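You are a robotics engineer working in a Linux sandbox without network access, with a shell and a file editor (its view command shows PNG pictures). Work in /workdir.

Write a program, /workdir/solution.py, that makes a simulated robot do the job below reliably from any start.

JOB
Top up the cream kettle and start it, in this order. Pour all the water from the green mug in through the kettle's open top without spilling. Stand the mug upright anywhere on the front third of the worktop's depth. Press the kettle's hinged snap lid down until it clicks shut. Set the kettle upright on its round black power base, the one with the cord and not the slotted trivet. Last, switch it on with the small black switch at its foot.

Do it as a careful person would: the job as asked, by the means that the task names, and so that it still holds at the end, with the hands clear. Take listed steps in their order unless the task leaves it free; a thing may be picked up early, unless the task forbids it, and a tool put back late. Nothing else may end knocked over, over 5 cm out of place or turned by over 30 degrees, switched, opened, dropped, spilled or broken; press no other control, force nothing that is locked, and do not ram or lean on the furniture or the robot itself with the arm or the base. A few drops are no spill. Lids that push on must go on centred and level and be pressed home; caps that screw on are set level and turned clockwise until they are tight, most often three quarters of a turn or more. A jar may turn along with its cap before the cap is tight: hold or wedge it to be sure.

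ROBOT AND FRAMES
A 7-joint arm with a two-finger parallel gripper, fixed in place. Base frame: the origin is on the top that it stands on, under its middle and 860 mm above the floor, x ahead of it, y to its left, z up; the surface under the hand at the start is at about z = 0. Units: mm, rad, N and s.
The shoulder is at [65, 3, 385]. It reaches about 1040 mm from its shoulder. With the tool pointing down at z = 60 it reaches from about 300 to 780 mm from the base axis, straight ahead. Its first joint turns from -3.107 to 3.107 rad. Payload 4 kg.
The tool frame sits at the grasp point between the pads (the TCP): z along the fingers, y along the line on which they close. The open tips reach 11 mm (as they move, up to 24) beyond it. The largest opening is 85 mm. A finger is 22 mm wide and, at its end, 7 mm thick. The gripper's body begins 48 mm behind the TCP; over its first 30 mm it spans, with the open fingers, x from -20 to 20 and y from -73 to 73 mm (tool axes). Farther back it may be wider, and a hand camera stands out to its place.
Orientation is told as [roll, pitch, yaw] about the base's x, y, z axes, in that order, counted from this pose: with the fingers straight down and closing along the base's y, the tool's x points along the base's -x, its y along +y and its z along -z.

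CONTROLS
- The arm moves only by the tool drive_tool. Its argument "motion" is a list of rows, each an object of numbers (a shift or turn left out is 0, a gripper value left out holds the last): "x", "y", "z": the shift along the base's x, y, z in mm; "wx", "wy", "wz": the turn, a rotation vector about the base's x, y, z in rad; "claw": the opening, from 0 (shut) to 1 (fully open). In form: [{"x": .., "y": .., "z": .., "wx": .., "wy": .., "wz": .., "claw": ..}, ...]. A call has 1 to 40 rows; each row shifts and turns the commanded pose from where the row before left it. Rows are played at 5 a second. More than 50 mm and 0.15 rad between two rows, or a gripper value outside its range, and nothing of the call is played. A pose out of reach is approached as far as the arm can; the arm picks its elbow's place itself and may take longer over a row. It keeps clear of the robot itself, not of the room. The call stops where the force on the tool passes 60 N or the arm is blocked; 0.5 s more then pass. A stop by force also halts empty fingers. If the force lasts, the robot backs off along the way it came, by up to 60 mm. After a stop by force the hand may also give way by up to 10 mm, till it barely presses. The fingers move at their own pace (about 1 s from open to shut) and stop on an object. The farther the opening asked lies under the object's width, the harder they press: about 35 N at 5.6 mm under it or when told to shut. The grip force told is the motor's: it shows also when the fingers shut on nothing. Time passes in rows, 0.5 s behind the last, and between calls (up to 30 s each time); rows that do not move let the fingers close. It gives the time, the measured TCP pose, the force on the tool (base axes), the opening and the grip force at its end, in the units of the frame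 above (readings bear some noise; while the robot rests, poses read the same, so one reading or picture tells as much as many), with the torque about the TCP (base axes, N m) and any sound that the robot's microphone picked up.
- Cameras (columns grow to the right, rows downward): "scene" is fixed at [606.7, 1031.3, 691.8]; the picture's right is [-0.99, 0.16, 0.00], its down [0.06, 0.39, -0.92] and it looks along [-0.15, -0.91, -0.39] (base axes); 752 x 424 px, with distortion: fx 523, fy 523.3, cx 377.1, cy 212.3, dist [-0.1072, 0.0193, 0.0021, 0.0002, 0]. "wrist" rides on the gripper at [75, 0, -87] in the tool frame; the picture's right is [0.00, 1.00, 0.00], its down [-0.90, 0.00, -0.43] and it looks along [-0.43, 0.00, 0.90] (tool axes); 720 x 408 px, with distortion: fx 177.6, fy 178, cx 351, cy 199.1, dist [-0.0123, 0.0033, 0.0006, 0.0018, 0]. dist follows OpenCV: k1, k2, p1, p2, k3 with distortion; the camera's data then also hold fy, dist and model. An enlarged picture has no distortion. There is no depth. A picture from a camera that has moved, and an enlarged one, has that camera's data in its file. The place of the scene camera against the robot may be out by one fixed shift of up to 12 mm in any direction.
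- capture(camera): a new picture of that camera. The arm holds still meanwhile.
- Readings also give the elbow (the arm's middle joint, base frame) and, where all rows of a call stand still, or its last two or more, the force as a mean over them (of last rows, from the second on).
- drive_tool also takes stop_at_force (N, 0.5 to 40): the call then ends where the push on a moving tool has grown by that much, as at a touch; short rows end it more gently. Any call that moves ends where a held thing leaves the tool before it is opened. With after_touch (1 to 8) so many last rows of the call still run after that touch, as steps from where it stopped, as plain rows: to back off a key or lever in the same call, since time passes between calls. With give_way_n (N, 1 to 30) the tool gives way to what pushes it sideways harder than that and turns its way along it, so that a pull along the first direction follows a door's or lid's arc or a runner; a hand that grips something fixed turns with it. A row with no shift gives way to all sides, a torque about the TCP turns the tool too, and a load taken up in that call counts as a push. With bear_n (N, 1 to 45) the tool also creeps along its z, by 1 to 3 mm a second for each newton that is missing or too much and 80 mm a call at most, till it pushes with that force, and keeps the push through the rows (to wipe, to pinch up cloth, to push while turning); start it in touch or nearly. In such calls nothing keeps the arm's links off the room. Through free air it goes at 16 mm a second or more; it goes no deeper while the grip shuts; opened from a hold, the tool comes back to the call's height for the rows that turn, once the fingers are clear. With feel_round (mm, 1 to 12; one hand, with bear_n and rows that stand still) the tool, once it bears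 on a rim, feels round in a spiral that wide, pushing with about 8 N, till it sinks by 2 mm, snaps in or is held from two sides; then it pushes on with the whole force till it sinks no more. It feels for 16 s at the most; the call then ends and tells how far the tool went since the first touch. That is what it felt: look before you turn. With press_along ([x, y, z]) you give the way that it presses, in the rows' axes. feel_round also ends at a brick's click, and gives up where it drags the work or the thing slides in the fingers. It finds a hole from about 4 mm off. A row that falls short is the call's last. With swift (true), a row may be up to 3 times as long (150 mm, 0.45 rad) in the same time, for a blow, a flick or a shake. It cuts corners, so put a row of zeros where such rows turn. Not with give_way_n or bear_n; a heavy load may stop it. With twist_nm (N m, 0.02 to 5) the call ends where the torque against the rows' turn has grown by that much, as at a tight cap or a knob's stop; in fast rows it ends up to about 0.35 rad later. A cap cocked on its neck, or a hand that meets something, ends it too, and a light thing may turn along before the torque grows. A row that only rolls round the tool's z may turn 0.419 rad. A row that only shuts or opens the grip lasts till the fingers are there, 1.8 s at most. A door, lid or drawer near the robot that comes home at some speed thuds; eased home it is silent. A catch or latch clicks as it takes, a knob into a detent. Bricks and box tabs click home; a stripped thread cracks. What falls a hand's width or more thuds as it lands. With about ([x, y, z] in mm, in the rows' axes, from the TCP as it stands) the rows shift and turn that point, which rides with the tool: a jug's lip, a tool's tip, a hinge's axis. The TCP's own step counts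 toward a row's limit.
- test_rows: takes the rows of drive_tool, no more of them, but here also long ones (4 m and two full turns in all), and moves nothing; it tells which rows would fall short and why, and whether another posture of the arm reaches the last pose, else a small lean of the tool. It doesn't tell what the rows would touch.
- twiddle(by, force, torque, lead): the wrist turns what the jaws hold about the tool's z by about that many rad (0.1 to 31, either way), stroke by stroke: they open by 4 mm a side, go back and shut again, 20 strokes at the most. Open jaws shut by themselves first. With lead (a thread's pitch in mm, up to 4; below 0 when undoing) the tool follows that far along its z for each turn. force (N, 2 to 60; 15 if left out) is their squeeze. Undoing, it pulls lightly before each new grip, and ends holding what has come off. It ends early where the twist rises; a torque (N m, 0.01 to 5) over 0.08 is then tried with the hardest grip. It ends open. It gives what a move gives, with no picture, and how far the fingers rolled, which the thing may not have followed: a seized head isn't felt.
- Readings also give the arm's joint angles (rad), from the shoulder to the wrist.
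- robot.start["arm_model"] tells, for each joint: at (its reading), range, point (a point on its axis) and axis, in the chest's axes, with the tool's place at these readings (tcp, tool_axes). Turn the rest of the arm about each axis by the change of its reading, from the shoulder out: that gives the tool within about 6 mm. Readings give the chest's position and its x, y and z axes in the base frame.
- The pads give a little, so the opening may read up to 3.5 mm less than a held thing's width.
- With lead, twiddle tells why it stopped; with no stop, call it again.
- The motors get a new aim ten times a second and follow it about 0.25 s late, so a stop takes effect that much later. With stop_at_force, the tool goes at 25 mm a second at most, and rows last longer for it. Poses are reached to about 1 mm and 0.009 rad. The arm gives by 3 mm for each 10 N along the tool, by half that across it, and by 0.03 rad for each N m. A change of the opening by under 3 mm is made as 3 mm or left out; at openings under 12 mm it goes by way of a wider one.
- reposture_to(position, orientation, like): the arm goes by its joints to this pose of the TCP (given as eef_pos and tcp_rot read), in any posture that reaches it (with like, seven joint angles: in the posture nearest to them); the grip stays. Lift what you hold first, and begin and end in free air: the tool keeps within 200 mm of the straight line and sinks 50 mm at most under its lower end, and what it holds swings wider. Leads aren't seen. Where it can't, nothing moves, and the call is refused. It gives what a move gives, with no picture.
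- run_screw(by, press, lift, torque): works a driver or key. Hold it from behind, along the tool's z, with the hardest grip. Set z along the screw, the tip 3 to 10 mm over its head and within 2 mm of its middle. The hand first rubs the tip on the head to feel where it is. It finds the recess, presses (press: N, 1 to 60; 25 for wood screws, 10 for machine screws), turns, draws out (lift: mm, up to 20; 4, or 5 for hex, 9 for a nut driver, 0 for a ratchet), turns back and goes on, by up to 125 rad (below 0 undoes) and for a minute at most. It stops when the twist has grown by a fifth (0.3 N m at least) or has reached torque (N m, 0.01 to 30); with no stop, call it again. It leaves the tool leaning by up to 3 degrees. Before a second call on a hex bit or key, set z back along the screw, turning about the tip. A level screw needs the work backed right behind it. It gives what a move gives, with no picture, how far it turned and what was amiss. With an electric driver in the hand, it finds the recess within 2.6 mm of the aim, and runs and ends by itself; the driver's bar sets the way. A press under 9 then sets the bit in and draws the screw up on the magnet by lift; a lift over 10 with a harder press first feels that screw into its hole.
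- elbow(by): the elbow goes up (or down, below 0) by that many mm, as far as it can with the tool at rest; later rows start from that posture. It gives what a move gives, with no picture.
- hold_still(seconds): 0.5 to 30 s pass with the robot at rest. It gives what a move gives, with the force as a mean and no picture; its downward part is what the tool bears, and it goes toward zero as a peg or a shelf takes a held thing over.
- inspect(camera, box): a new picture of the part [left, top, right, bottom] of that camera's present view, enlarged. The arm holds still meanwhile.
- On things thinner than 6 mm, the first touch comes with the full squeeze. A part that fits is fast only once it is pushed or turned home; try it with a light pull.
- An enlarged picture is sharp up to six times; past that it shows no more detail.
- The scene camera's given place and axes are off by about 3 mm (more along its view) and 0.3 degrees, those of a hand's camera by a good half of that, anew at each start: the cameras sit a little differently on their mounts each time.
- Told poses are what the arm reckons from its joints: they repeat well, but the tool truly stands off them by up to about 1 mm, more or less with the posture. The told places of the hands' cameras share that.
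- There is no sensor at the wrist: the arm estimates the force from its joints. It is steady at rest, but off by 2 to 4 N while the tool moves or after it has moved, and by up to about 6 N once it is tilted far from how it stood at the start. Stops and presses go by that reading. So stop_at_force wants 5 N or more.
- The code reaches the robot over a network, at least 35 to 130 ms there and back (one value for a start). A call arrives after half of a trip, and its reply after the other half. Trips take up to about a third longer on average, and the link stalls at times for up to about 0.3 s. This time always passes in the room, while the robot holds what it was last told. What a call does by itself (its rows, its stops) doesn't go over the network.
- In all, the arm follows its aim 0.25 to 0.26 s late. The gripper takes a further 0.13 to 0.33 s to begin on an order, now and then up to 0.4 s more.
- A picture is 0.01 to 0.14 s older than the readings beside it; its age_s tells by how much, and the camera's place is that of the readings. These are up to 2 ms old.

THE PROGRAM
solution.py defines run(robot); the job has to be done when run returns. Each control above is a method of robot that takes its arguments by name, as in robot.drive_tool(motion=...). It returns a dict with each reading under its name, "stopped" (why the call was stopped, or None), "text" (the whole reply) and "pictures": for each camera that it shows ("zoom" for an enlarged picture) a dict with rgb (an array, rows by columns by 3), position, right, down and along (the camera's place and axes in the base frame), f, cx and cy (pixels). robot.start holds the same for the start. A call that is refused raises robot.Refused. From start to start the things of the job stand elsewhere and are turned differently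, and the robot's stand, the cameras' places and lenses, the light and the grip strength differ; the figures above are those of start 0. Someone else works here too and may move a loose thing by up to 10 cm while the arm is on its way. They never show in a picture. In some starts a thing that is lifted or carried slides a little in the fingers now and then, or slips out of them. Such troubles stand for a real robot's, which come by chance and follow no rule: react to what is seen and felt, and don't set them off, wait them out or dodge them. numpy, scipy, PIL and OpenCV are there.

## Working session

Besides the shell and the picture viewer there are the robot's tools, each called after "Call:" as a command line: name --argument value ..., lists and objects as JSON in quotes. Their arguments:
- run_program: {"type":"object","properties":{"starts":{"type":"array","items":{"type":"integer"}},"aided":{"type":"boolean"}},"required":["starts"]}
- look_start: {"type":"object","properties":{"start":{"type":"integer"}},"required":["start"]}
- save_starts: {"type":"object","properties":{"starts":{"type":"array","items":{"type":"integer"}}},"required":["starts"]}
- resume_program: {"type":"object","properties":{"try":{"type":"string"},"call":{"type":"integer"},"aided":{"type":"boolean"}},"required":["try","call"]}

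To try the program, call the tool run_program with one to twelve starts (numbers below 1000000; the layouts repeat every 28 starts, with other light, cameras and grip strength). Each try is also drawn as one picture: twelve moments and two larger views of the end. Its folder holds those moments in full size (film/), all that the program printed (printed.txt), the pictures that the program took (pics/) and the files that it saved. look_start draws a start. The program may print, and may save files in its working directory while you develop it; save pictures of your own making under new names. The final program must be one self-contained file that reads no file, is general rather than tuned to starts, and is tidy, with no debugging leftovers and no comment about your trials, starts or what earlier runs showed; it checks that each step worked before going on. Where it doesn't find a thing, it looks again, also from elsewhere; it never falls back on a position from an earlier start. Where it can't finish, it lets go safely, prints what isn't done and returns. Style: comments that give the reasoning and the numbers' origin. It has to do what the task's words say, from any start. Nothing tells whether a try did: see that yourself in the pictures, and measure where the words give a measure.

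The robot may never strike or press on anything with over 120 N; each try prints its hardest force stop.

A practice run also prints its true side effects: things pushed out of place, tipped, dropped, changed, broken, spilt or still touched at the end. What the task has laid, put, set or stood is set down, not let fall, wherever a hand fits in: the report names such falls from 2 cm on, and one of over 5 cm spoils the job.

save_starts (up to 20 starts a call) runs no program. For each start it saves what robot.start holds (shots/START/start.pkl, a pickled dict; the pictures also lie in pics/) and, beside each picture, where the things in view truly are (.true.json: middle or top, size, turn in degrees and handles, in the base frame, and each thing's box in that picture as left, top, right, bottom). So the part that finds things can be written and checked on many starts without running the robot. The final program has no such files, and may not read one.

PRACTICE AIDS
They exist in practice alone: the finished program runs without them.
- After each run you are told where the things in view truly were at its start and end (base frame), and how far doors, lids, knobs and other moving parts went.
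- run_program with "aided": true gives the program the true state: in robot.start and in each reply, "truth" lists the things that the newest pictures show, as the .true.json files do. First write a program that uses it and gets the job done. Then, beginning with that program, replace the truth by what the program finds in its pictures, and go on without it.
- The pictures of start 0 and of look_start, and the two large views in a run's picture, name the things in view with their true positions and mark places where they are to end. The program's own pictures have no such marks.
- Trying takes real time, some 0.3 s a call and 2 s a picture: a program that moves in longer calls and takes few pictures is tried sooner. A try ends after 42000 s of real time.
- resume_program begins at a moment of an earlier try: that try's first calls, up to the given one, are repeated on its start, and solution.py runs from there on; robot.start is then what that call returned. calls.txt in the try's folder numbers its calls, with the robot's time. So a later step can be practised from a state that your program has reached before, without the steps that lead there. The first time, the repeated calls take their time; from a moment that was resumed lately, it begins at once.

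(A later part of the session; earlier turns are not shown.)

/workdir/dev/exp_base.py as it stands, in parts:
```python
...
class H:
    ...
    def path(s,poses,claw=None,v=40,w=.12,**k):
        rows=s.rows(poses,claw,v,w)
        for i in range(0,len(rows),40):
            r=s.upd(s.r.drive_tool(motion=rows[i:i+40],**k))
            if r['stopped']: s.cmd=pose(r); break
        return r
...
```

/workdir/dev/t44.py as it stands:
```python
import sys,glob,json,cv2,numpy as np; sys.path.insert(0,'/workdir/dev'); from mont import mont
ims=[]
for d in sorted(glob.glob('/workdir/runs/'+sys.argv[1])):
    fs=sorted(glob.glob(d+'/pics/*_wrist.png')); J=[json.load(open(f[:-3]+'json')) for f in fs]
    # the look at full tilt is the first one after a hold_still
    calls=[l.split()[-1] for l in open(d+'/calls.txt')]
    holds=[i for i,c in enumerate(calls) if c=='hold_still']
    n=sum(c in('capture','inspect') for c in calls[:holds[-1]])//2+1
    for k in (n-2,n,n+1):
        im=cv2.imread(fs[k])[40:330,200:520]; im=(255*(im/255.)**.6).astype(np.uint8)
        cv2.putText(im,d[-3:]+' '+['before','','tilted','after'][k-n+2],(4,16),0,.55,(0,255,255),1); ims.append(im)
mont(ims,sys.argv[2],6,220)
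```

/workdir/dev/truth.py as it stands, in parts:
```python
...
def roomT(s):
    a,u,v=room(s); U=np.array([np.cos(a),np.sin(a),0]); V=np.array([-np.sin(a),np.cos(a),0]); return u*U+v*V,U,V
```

Call:
run_program --starts '[721,722,723,724,725,726,727,728,729,730,731,732]'

```text
start 721: the program ran to its end; ended at 210 s after 127 calls; force stops 0; side effects: none; picture: runs/071_start721/film.png
truly, at the start (base frame, mm): mug middle [170.0, -224.0, 48.0], turned -98.0 degrees; kettle middle [391.0, -357.0, 98.0], turned 141.0 degrees; kettle lid middle [373.0, -344.0, 256.0], turned to 81.9 degrees (shut 0.0, open 82.0); kettle base top [121.0, -822.0, 17.0], turned 135.0 degrees; kettle switch middle [432.0, -267.0, 22.0], turned to -0.0 degrees (shut 0.0, open 14.0)
truly, at the end (base frame, mm): mug middle [154.0, -207.0, 48.0], turned -116.0 degrees; kettle middle [93.0, -810.0, 114.0], turned 154.0 degrees; kettle lid middle [118.0, -823.0, 215.0], turned to -0.0 degrees (shut 0.0, open 82.0); kettle base top [121.0, -822.0, 17.0], turned 135.0 degrees; kettle switch middle [114.0, -714.0, 29.0], turned to 14.0 degrees (shut 0.0, open 14.0); aubergine middle [84.0, -580.0, 62.0], turned 147.0 degrees; kettle base middle [121.0, -822.0, 12.0], turned 115.0 degrees; aubergine middle [151.0, -484.0, 63.0], turned 127.0 degrees; wooden board middle [92.0, -502.0, 11.0], turned 138.0 degrees; kettle base plug middle [-93.0, -800.0, 160.0], turned 135.0 degrees; kettle base cord middle [-56.0, -799.0, 38.0]; trivet middle [-110.0, -633.0, 9.0], turned 135.0 degrees; onion middle [-39.0, -456.0, 61.0], turned 135.0 degrees; garlic bulb middle [35.0, -375.0, 48.0], turned 135.0 degrees; top wide drawer middle [330.0, -466.0, -128.0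], slid to 0.0 (shut 0.0, open 380.0)
truly, parts that move: kettle lid turns from 0 (shut) to 82 (open) degrees: 81.9 at the start, -0 to 81.9 on the way, -0 at the end; kettle switch turns from 0 (shut) to 14 (open) degrees: -0 at the start, -0 to 14 on the way, 14 at the end; top wide drawer slides from 0 (shut) to 380 (open) mm: 0 at the start, 0 to 0 on the way, 0 at the end; kitchen scale tare button slides from 0 (shut) to 2 (open) mm: -0 at the start, -0 to -0 on the way, -0 at the end
Done.

start 722: the program ran to its end; ended at 397 s after 209 calls; force stops 0; side effects: none; picture: runs/071_start722/film.png
truly, at the start (base frame, mm): mug middle [308.0, 22.0, 48.0], turned -38.0 degrees; kettle middle [523.0, -4.0, 98.0], turned 79.0 degrees; kettle lid middle [527.0, 17.0, 256.0], turned to 81.9 degrees (shut 0.0, open 82.0); kettle base top [667.0, -496.0, 17.0], turned 180.0 degrees; kettle switch middle [622.0, 1.0, 22.0], turned to -0.0 degrees (shut 0.0, open 14.0); tumbler middle [350.0, -560.0, 626.0], turned 180.0 degrees; mug middle [210.0, -560.0, 628.0], turned 155.0 degrees; onion middle [295.0, -350.0, 61.0], turned 180.0 degrees; aubergine middle [449.0, -235.0, 63.0], turned 172.0 degrees; aubergine middle [469.0, -350.0, 62.0], turned -168.0 degrees
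truly, at the end (base frame, mm): mug middle [252.0, -33.0, 48.0], turned -72.0 degrees; kettle middle [643.0, -514.0, 114.0], turned -144.0 degrees; kettle lid middle [665.0, -498.0, 215.0], turned to -0.0 degrees (shut 0.0, open 82.0); kettle switch middle [567.0, -451.0, 29.0], turned to 14.0 degrees (shut 0.0, open 14.0); aubergine middle [469.0, -350.0, 62.0], turned -168.0 degrees; kettle base middle [667.0, -496.0, 12.0], turned 160.0 degrees; kettle base plug middle [500.0, -631.0, 160.0], turned 180.0 degrees; aubergine middle [449.0, -235.0, 63.0], turned 172.0 degrees; kettle base cord middle [525.0, -604.0, 38.0]; wooden board middle [420.0, -290.0, 11.0], turned -177.0 degrees; trivet middle [370.0, -525.0, 9.0], turned 180.0 degrees; onion middle [295.0, -350.0, 61.0], turned 180.0 degrees; garlic bulb middle [290.0, -240.0, 48.0], turned 180.0 degrees
truly, parts that move: kettle lid turns from 0 (shut) to 82 (open) degrees: 81.9 at the start, -0 to 81.9 on the way, -0 at the end; kettle switch turns from 0 (shut) to 14 (open) degrees: -0 at the start, -0 to 14 on the way, 14 at the end; top wide drawer slides from 0 (shut) to 380 (open) mm: 0 at the start, 0 to 0 on the way, 0 at the end; kitchen scale tare button slides from 0 (shut) to 2 (open) mm: -0 at the start, -0 to -0 on the way, -0 at the end
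Trying to pour the water: the mug has slid in the fingers.
Done.

start 723: the program ran to its end; ended at 283 s after 168 calls; force stops 0; side effects: none; picture: runs/071_start723/film.png
truly, at the start (base frame, mm): mug middle [358.0, -68.0, 48.0], turned -17.0 degrees; kettle middle [600.0, 4.0, 98.0], turned -99.0 degrees; kettle lid middle [597.0, -18.0, 256.0], turned to 81.9 degrees (shut 0.0, open 82.0); kettle base top [717.0, -496.0, 17.0], turned 180.0 degrees; kettle switch middle [501.0, -5.0, 22.0], turned to -0.0 degrees (shut 0.0, open 14.0)
truly, at the end (base frame, mm): mug middle [251.0, -32.0, 48.0], turned -56.0 degrees; kettle middle [689.0, -507.0, 114.0], turned -161.0 degrees; kettle lid middle [716.0, -498.0, 215.0], turned to -0.0 degrees (shut 0.0, open 82.0); kettle base top [717.0, -496.0, 17.0], turned 180.0 degrees; kettle switch middle [636.0, -424.0, 29.0], turned to 14.0 degrees (shut 0.0, open 14.0); aubergine middle [519.0, -350.0, 62.0], turned -168.0 degrees; kettle base middle [717.0, -496.0, 12.0], turned 160.0 degrees; aubergine middle [499.0, -235.0, 63.0], turned 172.0 degrees; wooden board middle [470.0, -290.0, 11.0], turned -177.0 degrees; kettle base plug middle [550.0, -631.0, 160.0], turned 180.0 degrees; kettle base cord middle [575.0, -604.0, 38.0]; trivet middle [420.0, -525.0, 9.0], turned 180.0 degrees; onion middle [345.0, -350.0, 61.0], turned 180.0 degrees; garlic bulb middle [340.0, -240.0, 48.0], turned 180.0 degrees; top wide drawer middle [612.0, -96.0, -128.0], slid to 0.0 (shut 0.0, open 380.0)
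truly, parts that move: kettle lid turns from 0 (shut) to 82 (open) degrees: 81.9 at the start, -0 to 81.9 on the way, -0 at the end; kettle switch turns from 0 (shut) to 14 (open) degrees: -0 at the start, -0 to 14 on the way, 14 at the end; top wide drawer slides from 0 (shut) to 380 (open) mm: 0 at the start, 0 to 0 on the way, 0 at the end; kitchen scale tare button slides from 0 (shut) to 2 (open) mm: -0 at the start, -0 to -0 on the way, -0 at the end
Done.

start 724: the program ran to its end; ended at 324 s after 178 calls; force stops 0; side effects: none; picture: runs/071_start724/film.png
truly, at the start (base frame, mm): mug middle [343.0, 12.0, 48.0], turned -105.0 degrees; kettle middle [578.0, -22.0, 98.0], turned -13.0 degrees; kettle lid middle [599.0, -26.0, 256.0], turned to 81.9 degrees (shut 0.0, open 82.0); kettle base top [717.0, -496.0, 17.0], turned 180.0 degrees; kettle switch middle [580.0, -122.0, 22.0], turned to -0.0 degrees (shut 0.0, open 14.0)
truly, at the end (base frame, mm): mug middle [242.0, -39.0, 48.0], turned -71.0 degrees; kettle middle [689.0, -507.0, 114.0], turned -160.0 degrees; kettle lid middle [715.0, -497.0, 215.0], turned to -0.0 degrees (shut 0.0, open 82.0); kettle switch middle [634.0, -425.0, 29.0], turned to 14.0 degrees (shut 0.0, open 14.0); aubergine middle [519.0, -350.0, 62.0], turned -168.0 degrees; kettle base middle [717.0, -496.0, 12.0], turned 160.0 degrees; aubergine middle [499.0, -235.0, 63.0], turned 172.0 degrees; wooden board middle [470.0, -290.0, 11.0], turned -177.0 degrees; kettle base plug middle [550.0, -631.0, 160.0], turned 180.0 degrees; kettle base cord middle [575.0, -604.0, 38.0]; trivet middle [420.0, -525.0, 9.0], turned 180.0 degrees; onion middle [345.0, -350.0, 61.0], turned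 180.0 degrees; garlic bulb middle [340.0, -240.0, 48.0], turned 180.0 degrees; top wide drawer middle [612.0, -96.0, -128.0], slid to 0.0 (shut 0.0, open 380.0)
truly, parts that move: kettle lid turns from 0 (shut) to 82 (open) degrees: 81.9 at the start, -0 to 81.9 on the way, -0 at the end; kettle switch turns from 0 (shut) to 14 (open) degrees: -0 at the start, -0 to 14 on the way, 14 at the end; kitchen scale tare button slides from 0 (shut) to 2 (open) mm: -0 at the start, -0 to -0 on the way, -0 at the end; top wide drawer slides from 0 (shut) to 380 (open) mm: 0 at the start, 0 to 0 on the way, 0 at the end
Done.

start 725: the program ran to its end; ended at 265 s after 148 calls; force stops 0; side effects: none; picture: runs/071_start725/film.png
truly, at the start (base frame, mm): mug middle [384.0, 32.0, 48.0], turned -60.0 degrees; kettle middle [598.0, 16.0, 98.0], turned 90.0 degrees; worktop top [114.0, -32.0, 0.0], turned 180.0 degrees; kettle lid middle [597.0, 38.0, 256.0], turned to 81.9 degrees (shut 0.0, open 82.0); kettle base top [767.0, -496.0, 17.0], turned 180.0 degrees; kettle switch middle [694.0, 41.0, 22.0], turned to -0.0 degrees (shut 0.0, open 14.0)
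truly, at the end (base frame, mm): mug middle [263.0, -33.0, 48.0], turned -74.0 degrees; kettle middle [738.0, -509.0, 114.0], turned -161.0 degrees; kettle lid middle [765.0, -501.0, 215.0], turned to -0.0 degrees (shut 0.0, open 82.0); kettle switch middle [685.0, -426.0, 29.0], turned to 14.0 degrees (shut 0.0, open 14.0); aubergine middle [569.0, -350.0, 62.0], turned -168.0 degrees; kettle base middle [767.0, -496.0, 12.0], turned 160.0 degrees; aubergine middle [549.0, -235.0, 63.0], turned 172.0 degrees; wooden board middle [520.0, -290.0, 11.0], turned -177.0 degrees; kettle base cord middle [625.0, -604.0, 38.0]; trivet middle [470.0, -525.0, 9.0], turned 180.0 degrees; onion middle [395.0, -350.0, 61.0], turned 180.0 degrees; garlic bulb middle [390.0, -240.0, 48.0], turned 180.0 degrees; top wide drawer middle [662.0, -96.0, -128.0], slid to 0.0 (shut 0.0, open 380.0)
truly, parts that move: kettle lid turns from 0 (shut) to 82 (open) degrees: 81.9 at the start, -0 to 81.9 on the way, -0 at the end; kettle switch turns from 0 (shut) to 14 (open) degrees: -0 at the start, -0 to 14 on the way, 14 at the end; kitchen scale tare button slides from 0 (shut) to 2 (open) mm: -0 at the start, -0 to -0 on the way, -0 at the end; top wide drawer slides from 0 (shut) to 380 (open) mm: 0 at the start, 0 to 0 on the way, 0 at the end
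Done.

start 726: the program ran to its end; ended at 288 s after 145 calls; force stops 0; side effects: none; picture: runs/071_start726/film.png
truly, at the start (base frame, mm): mug middle [376.0, -53.0, 48.0], turned 99.0 degrees; kettle middle [794.0, 6.0, 98.0], turned -9.0 degrees; worktop top [114.0, -32.0, 0.0], turned 180.0 degrees; kettle lid middle [816.0, 3.0, 256.0], turned to 81.9 degrees (shut 0.0, open 82.0); kettle base top [767.0, -496.0, 17.0], turned 180.0 degrees; kettle switch middle [802.0, -94.0, 22.0], turned to -0.0 degrees (shut 0.0, open 14.0); mug middle [310.0, -560.0, 628.0], turned 155.0 degrees; tumbler middle [450.0, -560.0, 626.0], turned 180.0 degrees
truly, at the end (base frame, mm): mug middle [377.0, -6.0, 48.0], turned 96.0 degrees; kettle middle [742.0, -511.0, 114.0], turned -159.0 degrees; kettle lid middle [768.0, -502.0, 215.0], turned to -0.0 degrees (shut 0.0, open 82.0); kettle switch middle [686.0, -430.0, 29.0], turned to 14.0 degrees (shut 0.0, open 14.0); aubergine middle [569.0, -350.0, 62.0], turned -168.0 degrees; kettle base middle [767.0, -496.0, 12.0], turned 160.0 degrees; aubergine middle [549.0, -235.0, 63.0], turned 172.0 degrees; kettle base plug middle [600.0, -631.0, 160.0], turned 180.0 degrees; wooden board middle [520.0, -290.0, 11.0], turned -177.0 degrees; kettle base cord middle [625.0, -604.0, 38.0]; trivet middle [470.0, -525.0, 9.0], turned 180.0 degrees; onion middle [395.0, -350.0, 61.0], turned 180.0 degrees; garlic bulb middle [390.0, -240.0, 48.0], turned 180.0 degrees; top wide drawer middle [662.0, -96.0, -128.0], slid to 0.0 (shut 0.0, open 380.0)
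truly, parts that move: kettle lid turns from 0 (shut) to 82 (open) degrees: 81.9 at the start, -0 to 81.9 on the way, -0 at the end; kettle switch turns from 0 (shut) to 14 (open) degrees: -0 at the start, -0 to 14 on the way, 14 at the end; top wide drawer slides from 0 (shut) to 380 (open) mm: 0 at the start, 0 to 0 on the way, 0 at the end; kitchen scale tare button slides from 0 (shut) to 2 (open) mm: -0 at the start, -0 to -0 on the way, -0 at the end
Done.

start 727: the program ran to its end; ended at 290 s after 167 calls; force stops 0; side effects: none; picture: runs/071_start727/film.png
truly, at the start (base frame, mm): mug middle [381.0, 36.0, 48.0], turned 21.0 degrees; kettle middle [572.0, 15.0, 98.0], turned -98.0 degrees; kettle lid middle [570.0, -7.0, 256.0], turned to 81.9 degrees (shut 0.0, open 82.0); kettle base top [717.0, -496.0, 17.0], turned 180.0 degrees; kettle switch middle [473.0, 5.0, 22.0], turned to -0.0 degrees (shut 0.0, open 14.0)
truly, at the end (base frame, mm): mug middle [242.0, -72.0, 48.0], turned -71.0 degrees; kettle middle [687.0, -504.0, 114.0], turned -166.0 degrees; kettle lid middle [714.0, -497.0, 215.0], turned to -0.0 degrees (shut 0.0, open 82.0); kettle base top [717.0, -496.0, 17.0], turned 180.0 degrees; kettle switch middle [641.0, -417.0, 29.0], turned to 14.0 degrees (shut 0.0, open 14.0); aubergine middle [519.0, -350.0, 62.0], turned -168.0 degrees; kettle base middle [717.0, -496.0, 12.0], turned 160.0 degrees; aubergine middle [499.0, -235.0, 63.0], turned 172.0 degrees; wooden board middle [470.0, -290.0, 11.0], turned -177.0 degrees; kettle base plug middle [550.0, -631.0, 160.0], turned 180.0 degrees; kettle base cord middle [575.0, -604.0, 38.0]; trivet middle [420.0, -525.0, 9.0], turned 180.0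 degrees; onion middle [345.0, -350.0, 61.0], turned 180.0 degrees; garlic bulb middle [340.0, -240.0, 48.0], turned 180.0 degrees; top wide drawer middle [612.0, -96.0, -128.0], slid to 0.0 (shut 0.0, open 380.0)
truly, parts that move: kettle lid turns from 0 (shut) to 82 (open) degrees: 81.9 at the start, -0 to 81.9 on the way, -0 at the end; kettle switch turns from 0 (shut) to 14 (open) degrees: -0 at the start, -0 to 14 on the way, 14 at the end; kitchen scale tare button slides from 0 (shut) to 2 (open) mm: -0 at the start, -0 to -0 on the way, -0 at the end; top wide drawer slides from 0 (shut) to 380 (open) mm: 0 at the start, 0 to 0 on the way, 0 at the end
Done.

start 728: the program ran to its end; ended at 304 s after 174 calls; force stops 0; side effects: none; picture: runs/071_start728/film.png
truly, at the start (base frame, mm): mug middle [357.0, 17.0, 48.0], turned 138.0 degrees; kettle middle [621.0, -1.0, 98.0], turned 155.0 degrees; worktop top [114.0, -32.0, 0.0], turned 180.0 degrees; kettle lid middle [601.0, 8.0, 256.0], turned to 81.9 degrees (shut 0.0, open 82.0); kettle base top [767.0, -496.0, 17.0], turned 180.0 degrees; kettle switch middle [640.0, 97.0, 22.0], turned to -0.0 degrees (shut 0.0, open 14.0); mug middle [310.0, -560.0, 628.0], turned 155.0 degrees; tumbler middle [450.0, -560.0, 626.0], turned 180.0 degrees
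truly, at the end (base frame, mm): mug middle [260.0, -41.0, 48.0], turned -81.0 degrees; kettle middle [741.0, -505.0, 114.0], turned -162.0 degrees; worktop top [114.0, -32.0, 0.0], turned 180.0 degrees; kettle lid middle [767.0, -497.0, 215.0], turned to -0.0 degrees (shut 0.0, open 82.0); kettle base top [767.0, -496.0, 17.0], turned 180.0 degrees; kettle switch middle [688.0, -421.0, 29.0], turned to 14.0 degrees (shut 0.0, open 14.0); aubergine middle [569.0, -350.0, 62.0], turned -168.0 degrees; kettle base middle [767.0, -496.0, 12.0], turned 160.0 degrees; aubergine middle [549.0, -235.0, 63.0], turned 172.0 degrees; wooden board middle [520.0, -290.0, 11.0], turned -177.0 degrees; kettle base plug middle [600.0, -631.0, 160.0], turned 180.0 degrees; kettle base cord middle [625.0, -604.0, 38.0]; trivet middle [470.0, -525.0, 9.0], turned 180.0 degrees; onion middle [395.0, -350.0, 61.0], turned 180.0 degrees; garlic bulb middle [390.0, -240.0, 48.0], turned 180.0 degrees; top wide drawer middle [662.0, -96.0, -128.0], slid to 0.0 (shut 0.0, open 380.0)
truly, parts that move: kettle lid turns from 0 (shut) to 82 (open) degrees: 81.9 at the start, -0 to 81.9 on the way, -0 at the end; kettle switch turns from 0 (shut) to 14 (open) degrees: -0 at the start, -0 to 14 on the way, 14 at the end; kitchen scale tare button slides from 0 (shut) to 2 (open) mm: -0 at the start, -0 to -0 on the way, -0 at the end; top wide drawer slides from 0 (shut) to 380 (open) mm: 0 at the start, 0 to 0 on the way, 0 at the end
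Done.

start 729: the program ran to its end; ended at 307 s after 175 calls; force stops 0; side effects: none; picture: runs/071_start729/film.png
truly, at the start (base frame, mm): mug middle [323.0, 38.0, 48.0], turned 21.0 degrees; kettle middle [499.0, 3.0, 98.0], turned 83.0 degrees; kettle lid middle [501.0, 25.0, 256.0], turned to 81.9 degrees (shut 0.0, open 82.0); kettle base top [717.0, -496.0, 17.0], turned 180.0 degrees; kettle switch middle [598.0, 14.0, 22.0], turned to -0.0 degrees (shut 0.0, open 14.0)
truly, at the end (base frame, mm): mug middle [248.0, -38.0, 48.0], turned -66.0 degrees; kettle middle [687.0, -505.0, 114.0], turned -167.0 degrees; kettle lid middle [715.0, -499.0, 215.0], turned to -0.0 degrees (shut 0.0, open 82.0); kettle base top [717.0, -496.0, 17.0], turned 180.0 degrees; kettle switch middle [643.0, -418.0, 29.0], turned to 14.0 degrees (shut 0.0, open 14.0); aubergine middle [519.0, -350.0, 62.0], turned -168.0 degrees; kettle base middle [717.0, -496.0, 12.0], turned 160.0 degrees; aubergine middle [499.0, -235.0, 63.0], turned 172.0 degrees; wooden board middle [470.0, -290.0, 11.0], turned -177.0 degrees; kettle base plug middle [550.0, -631.0, 160.0], turned 180.0 degrees; kettle base cord middle [575.0, -604.0, 38.0]; trivet middle [420.0, -525.0, 9.0], turned 180.0 degrees; onion middle [345.0, -350.0, 61.0], turned 180.0 degrees; garlic bulb middle [340.0, -240.0, 48.0], turned 180.0 degrees; top wide drawer middle [612.0, -96.0, -128.0], slid to 0.0 (shut 0.0, open 380.0)
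truly, parts that move: kettle lid turns from 0 (shut) to 82 (open) degrees: 81.9 at the start, -0 to 81.9 on the way, -0 at the end; kettle switch turns from 0 (shut) to 14 (open) degrees: -0 at the start, -0 to 14 on the way, 14 at the end; kitchen scale tare button slides from 0 (shut) to 2 (open) mm: -0 at the start, -0 to -0 on the way, -0 at the end; top wide drawer slides from 0 (shut) to 380 (open) mm: 0 at the start, 0 to 0 on the way, 0 at the end
Done.

start 730: the program ran to its end; ended at 249 s after 146 calls; force stops 0; side effects: none; picture: runs/071_start730/film.png
truly, at the start (base frame, mm): mug middle [399.0, -77.0, 48.0], turned 98.0 degrees; kettle middle [631.0, -6.0, 98.0], turned 131.0 degrees; worktop top [114.0, -32.0, 0.0], turned 180.0 degrees; kettle lid middle [617.0, 10.0, 256.0], turned to 81.9 degrees (shut 0.0, open 82.0); kettle base top [694.0, -500.0, 17.0], turned 113.0 degrees; kettle switch middle [688.0, 76.0, 22.0], turned to -0.0 degrees (shut 0.0, open 14.0)
truly, at the end (base frame, mm): mug middle [258.0, -7.0, 48.0], turned 68.0 degrees; kettle middle [668.0, -516.0, 114.0], turned -156.0 degrees; worktop top [114.0, -32.0, 0.0], turned 180.0 degrees; kettle lid middle [693.0, -505.0, 215.0], turned to -0.0 degrees (shut 0.0, open 82.0); kettle switch middle [607.0, -438.0, 29.0], turned to 14.0 degrees (shut 0.0, open 14.0); aubergine middle [569.0, -350.0, 62.0], turned -168.0 degrees; kettle base cord middle [580.0, -544.0, 54.0]; aubergine middle [549.0, -235.0, 63.0], turned 172.0 degrees; wooden board middle [520.0, -290.0, 11.0], turned -177.0 degrees; kettle base middle [694.0, -500.0, 12.0], turned 93.0 degrees; kettle base plug middle [600.0, -631.0, 160.0], turned 180.0 degrees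; trivet middle [470.0, -525.0, 9.0], turned 180.0 degrees; onion middle [395.0, -350.0, 61.0], turned 180.0 degrees; garlic bulb middle [390.0, -240.0, 48.0], turned 180.0 degrees; serving bowl middle [230.0, -515.0, 38.0], turned 180.0 degrees; kitchen scale middle [225.0, -285.0, 9.0], turned 180.0 degrees
truly, parts that move: kettle lid turns from 0 (shut) to 82 (open) degrees: 81.9 at the start, -0 to 81.9 on the way, -0 at the end; kettle switch turns from 0 (shut) to 14 (open) degrees: -0 at the start, -0 to 14 on the way, 14 at the end; kitchen scale tare button slides from 0 (shut) to 2 (open) mm: -0 at the start, -0 to -0 on the way, -0 at the end; top wide drawer slides from 0 (shut) to 380 (open) mm: 0 at the start, 0 to 0 on the way, 0 at the end
Done.

start 731: the program ran to its end; ended at 226 s after 129 calls; force stops 0; side effects: none; picture: runs/071_start731/film.png
truly, at the start (base frame, mm): mug middle [308.0, -72.0, 48.0], turned -132.0 degrees; kettle middle [699.0, -8.0, 98.0], turned -176.0 degrees; kettle lid middle [677.0, -10.0, 256.0], turned to 81.9 degrees (shut 0.0, open 82.0); kettle base top [667.0, -496.0, 17.0], turned 180.0 degrees; kettle switch middle [668.0, 86.0, 22.0], turned to -0.0 degrees (shut 0.0, open 14.0); mug middle [210.0, -560.0, 628.0], turned 155.0 degrees; tumbler middle [350.0, -560.0, 626.0], turned 180.0 degrees
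truly, at the end (base frame, mm): mug middle [342.0, -38.0, 48.0], turned -97.0 degrees; kettle middle [645.0, -515.0, 114.0], turned -146.0 degrees; kettle lid middle [668.0, -500.0, 215.0], turned to -0.0 degrees (shut 0.0, open 82.0); kettle base top [667.0, -496.0, 17.0], turned 180.0 degrees; kettle switch middle [572.0, -448.0, 29.0], turned to 14.0 degrees (shut 0.0, open 14.0); aubergine middle [469.0, -350.0, 62.0], turned -168.0 degrees; kettle base middle [667.0, -496.0, 12.0], turned 160.0 degrees; kettle base plug middle [500.0, -631.0, 160.0], turned 180.0 degrees; aubergine middle [449.0, -235.0, 63.0], turned 172.0 degrees; kettle base cord middle [525.0, -604.0, 38.0]; wooden board middle [420.0, -290.0, 11.0], turned -177.0 degrees; trivet middle [370.0, -525.0, 9.0], turned 180.0 degrees; onion middle [295.0, -350.0, 61.0], turned 180.0 degrees; garlic bulb middle [290.0, -240.0, 48.0], turned 180.0 degrees; top wide drawer middle [562.0, -96.0, -128.0], slid to 0.0 (shut 0.0, open 380.0)
truly, parts that move: kettle lid turns from 0 (shut) to 82 (open) degrees: 81.9 at the start, -0 to 81.9 on the way, -0 at the end; kettle switch turns from 0 (shut) to 14 (open) degrees: -0 at the start, -0 to 14 on the way, 14 at the end; top wide drawer slides from 0 (shut) to 380 (open) mm: 0 at the start, 0 to 0 on the way, 0 at the end; kitchen scale tare button slides from 0 (shut) to 2 (open) mm: -0 at the start, -0 to -0 on the way, -0 at the end
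Done.

start 732: the program ran to its end; ended at 329 s after 172 calls; force stops 0; side effects: none; picture: runs/071_start732/film.png
truly, at the start (base frame, mm): mug middle [320.0, -89.0, 48.0], turned 179.0 degrees; kettle middle [557.0, 2.0, 98.0], turned 4.0 degrees; kettle lid middle [579.0, 4.0, 256.0], turned to 81.9 degrees (shut 0.0, open 82.0); kettle base top [717.0, -496.0, 17.0], turned 180.0 degrees; kettle switch middle [589.0, -92.0, 22.0], turned to -0.0 degrees (shut 0.0, open 14.0)
truly, at the end (base frame, mm): mug middle [316.0, -36.0, 48.0], turned -124.0 degrees; kettle middle [689.0, -508.0, 114.0], turned -160.0 degrees; kettle lid middle [715.0, -499.0, 215.0], turned to -0.0 degrees (shut 0.0, open 82.0); kettle switch middle [634.0, -426.0, 29.0], turned to 14.0 degrees (shut 0.0, open 14.0); aubergine middle [519.0, -350.0, 62.0], turned -168.0 degrees; kettle base middle [717.0, -496.0, 12.0], turned 160.0 degrees; aubergine middle [499.0, -235.0, 63.0], turned 172.0 degrees; wooden board middle [470.0, -290.0, 11.0], turned -177.0 degrees; kettle base plug middle [550.0, -631.0, 160.0], turned 180.0 degrees; kettle base cord middle [575.0, -604.0, 38.0]; trivet middle [420.0, -525.0, 9.0], turned 180.0 degrees; onion middle [345.0, -350.0, 61.0], turned 180.0 degrees; garlic bulb middle [340.0, -240.0, 48.0], turned 180.0 degrees; top wide drawer middle [612.0, -96.0, -128.0], slid to 0.0 (shut 0.0, open 380.0)
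truly, parts that move: kettle lid turns from 0 (shut) to 82 (open) degrees: 81.9 at the start, -0 to 81.9 on the way, -0 at the end; kettle switch turns from 0 (shut) to 14 (open) degrees: -0 at the start, -0 to 14 on the way, 14 at the end; top wide drawer slides from 0 (shut) to 380 (open) mm: 0 at the start, 0 to 0 on the way, 0 at the end; kitchen scale tare button slides from 0 (shut) to 2 (open) mm: -0 at the start, -0 to -0 on the way, -0 at the end
Done.
```

```bash
cd /workdir && cmp solution.py runs/071_start732/solution.py && echo "same file as tested" && python3 dev/t44.py '071*' view/d3.png && python3 - <<'EOF'
import sys,numpy as np; sys.path.insert(0,'/workdir/dev'); import truth as TR
ends={721:(154,-207,-116),722:(252,-33,-72),723:(251,-32,-56),724:(242,-39,-71),725:(263,-33,-74),726:(377,-6,96),727:(242,-72,-71),728:(260,-41,-81),729:(248,-38,-66),730:(258,-7,68),731:(342,-38,-97),732:(316,-36,-124)}
out=[]
for s,(x,y,a) in ends.items():
    c,U,V=TR.roomT(s); a=np.radians(a); p=np.array([x-19*np.cos(a),y-19*np.sin(a),0])
    out.append(round(-(p-(c+8*U+9*V))@V))
print('mug axis behind the front edge:',out)
EOF
grep -H "Trying\|Not done" runs/07[01]_*/printed.txt; grep -c "open(\|pickle\|truth" solution.py; grep -n "open(" solution.py
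```

```text
same file as tested
mug axis behind the front edge: [122, 117, 118, 123, 117, 127, 156, 124, 123, 127, 121, 122]
runs/070_start719/printed.txt:Trying to set the kettle on its base: the kettle has slid in the fingers.
runs/071_start722/printed.txt:Trying to pour the water: the mug has slid in the fingers.
0
```

View /workdir/view/d3.png

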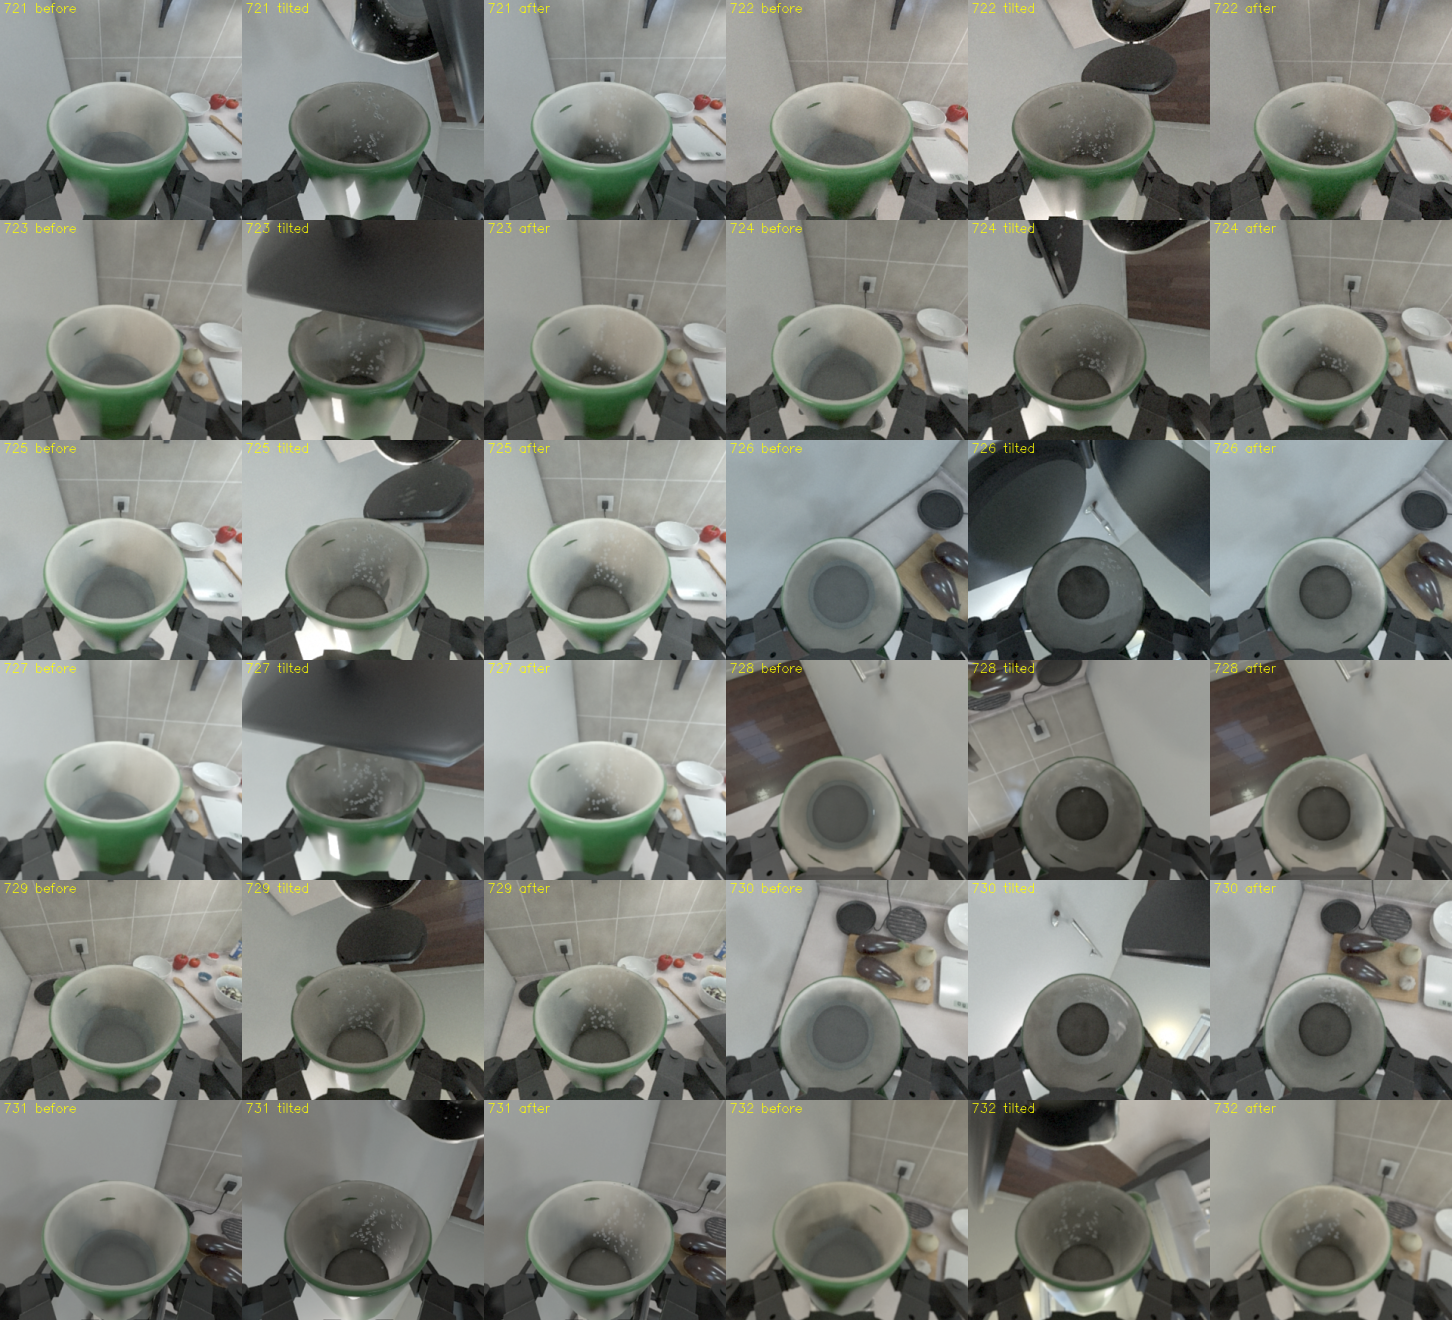

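```bash
cd /workdir && cmp solution.py dev/final2.py && python3 -m py_compile solution.py && wc -l solution.py && grep -nE "open\(|pickle|truth|imwrite|np\.load|np\.save" solution.py; echo checked
```

```text
2031 solution.py
checked
```

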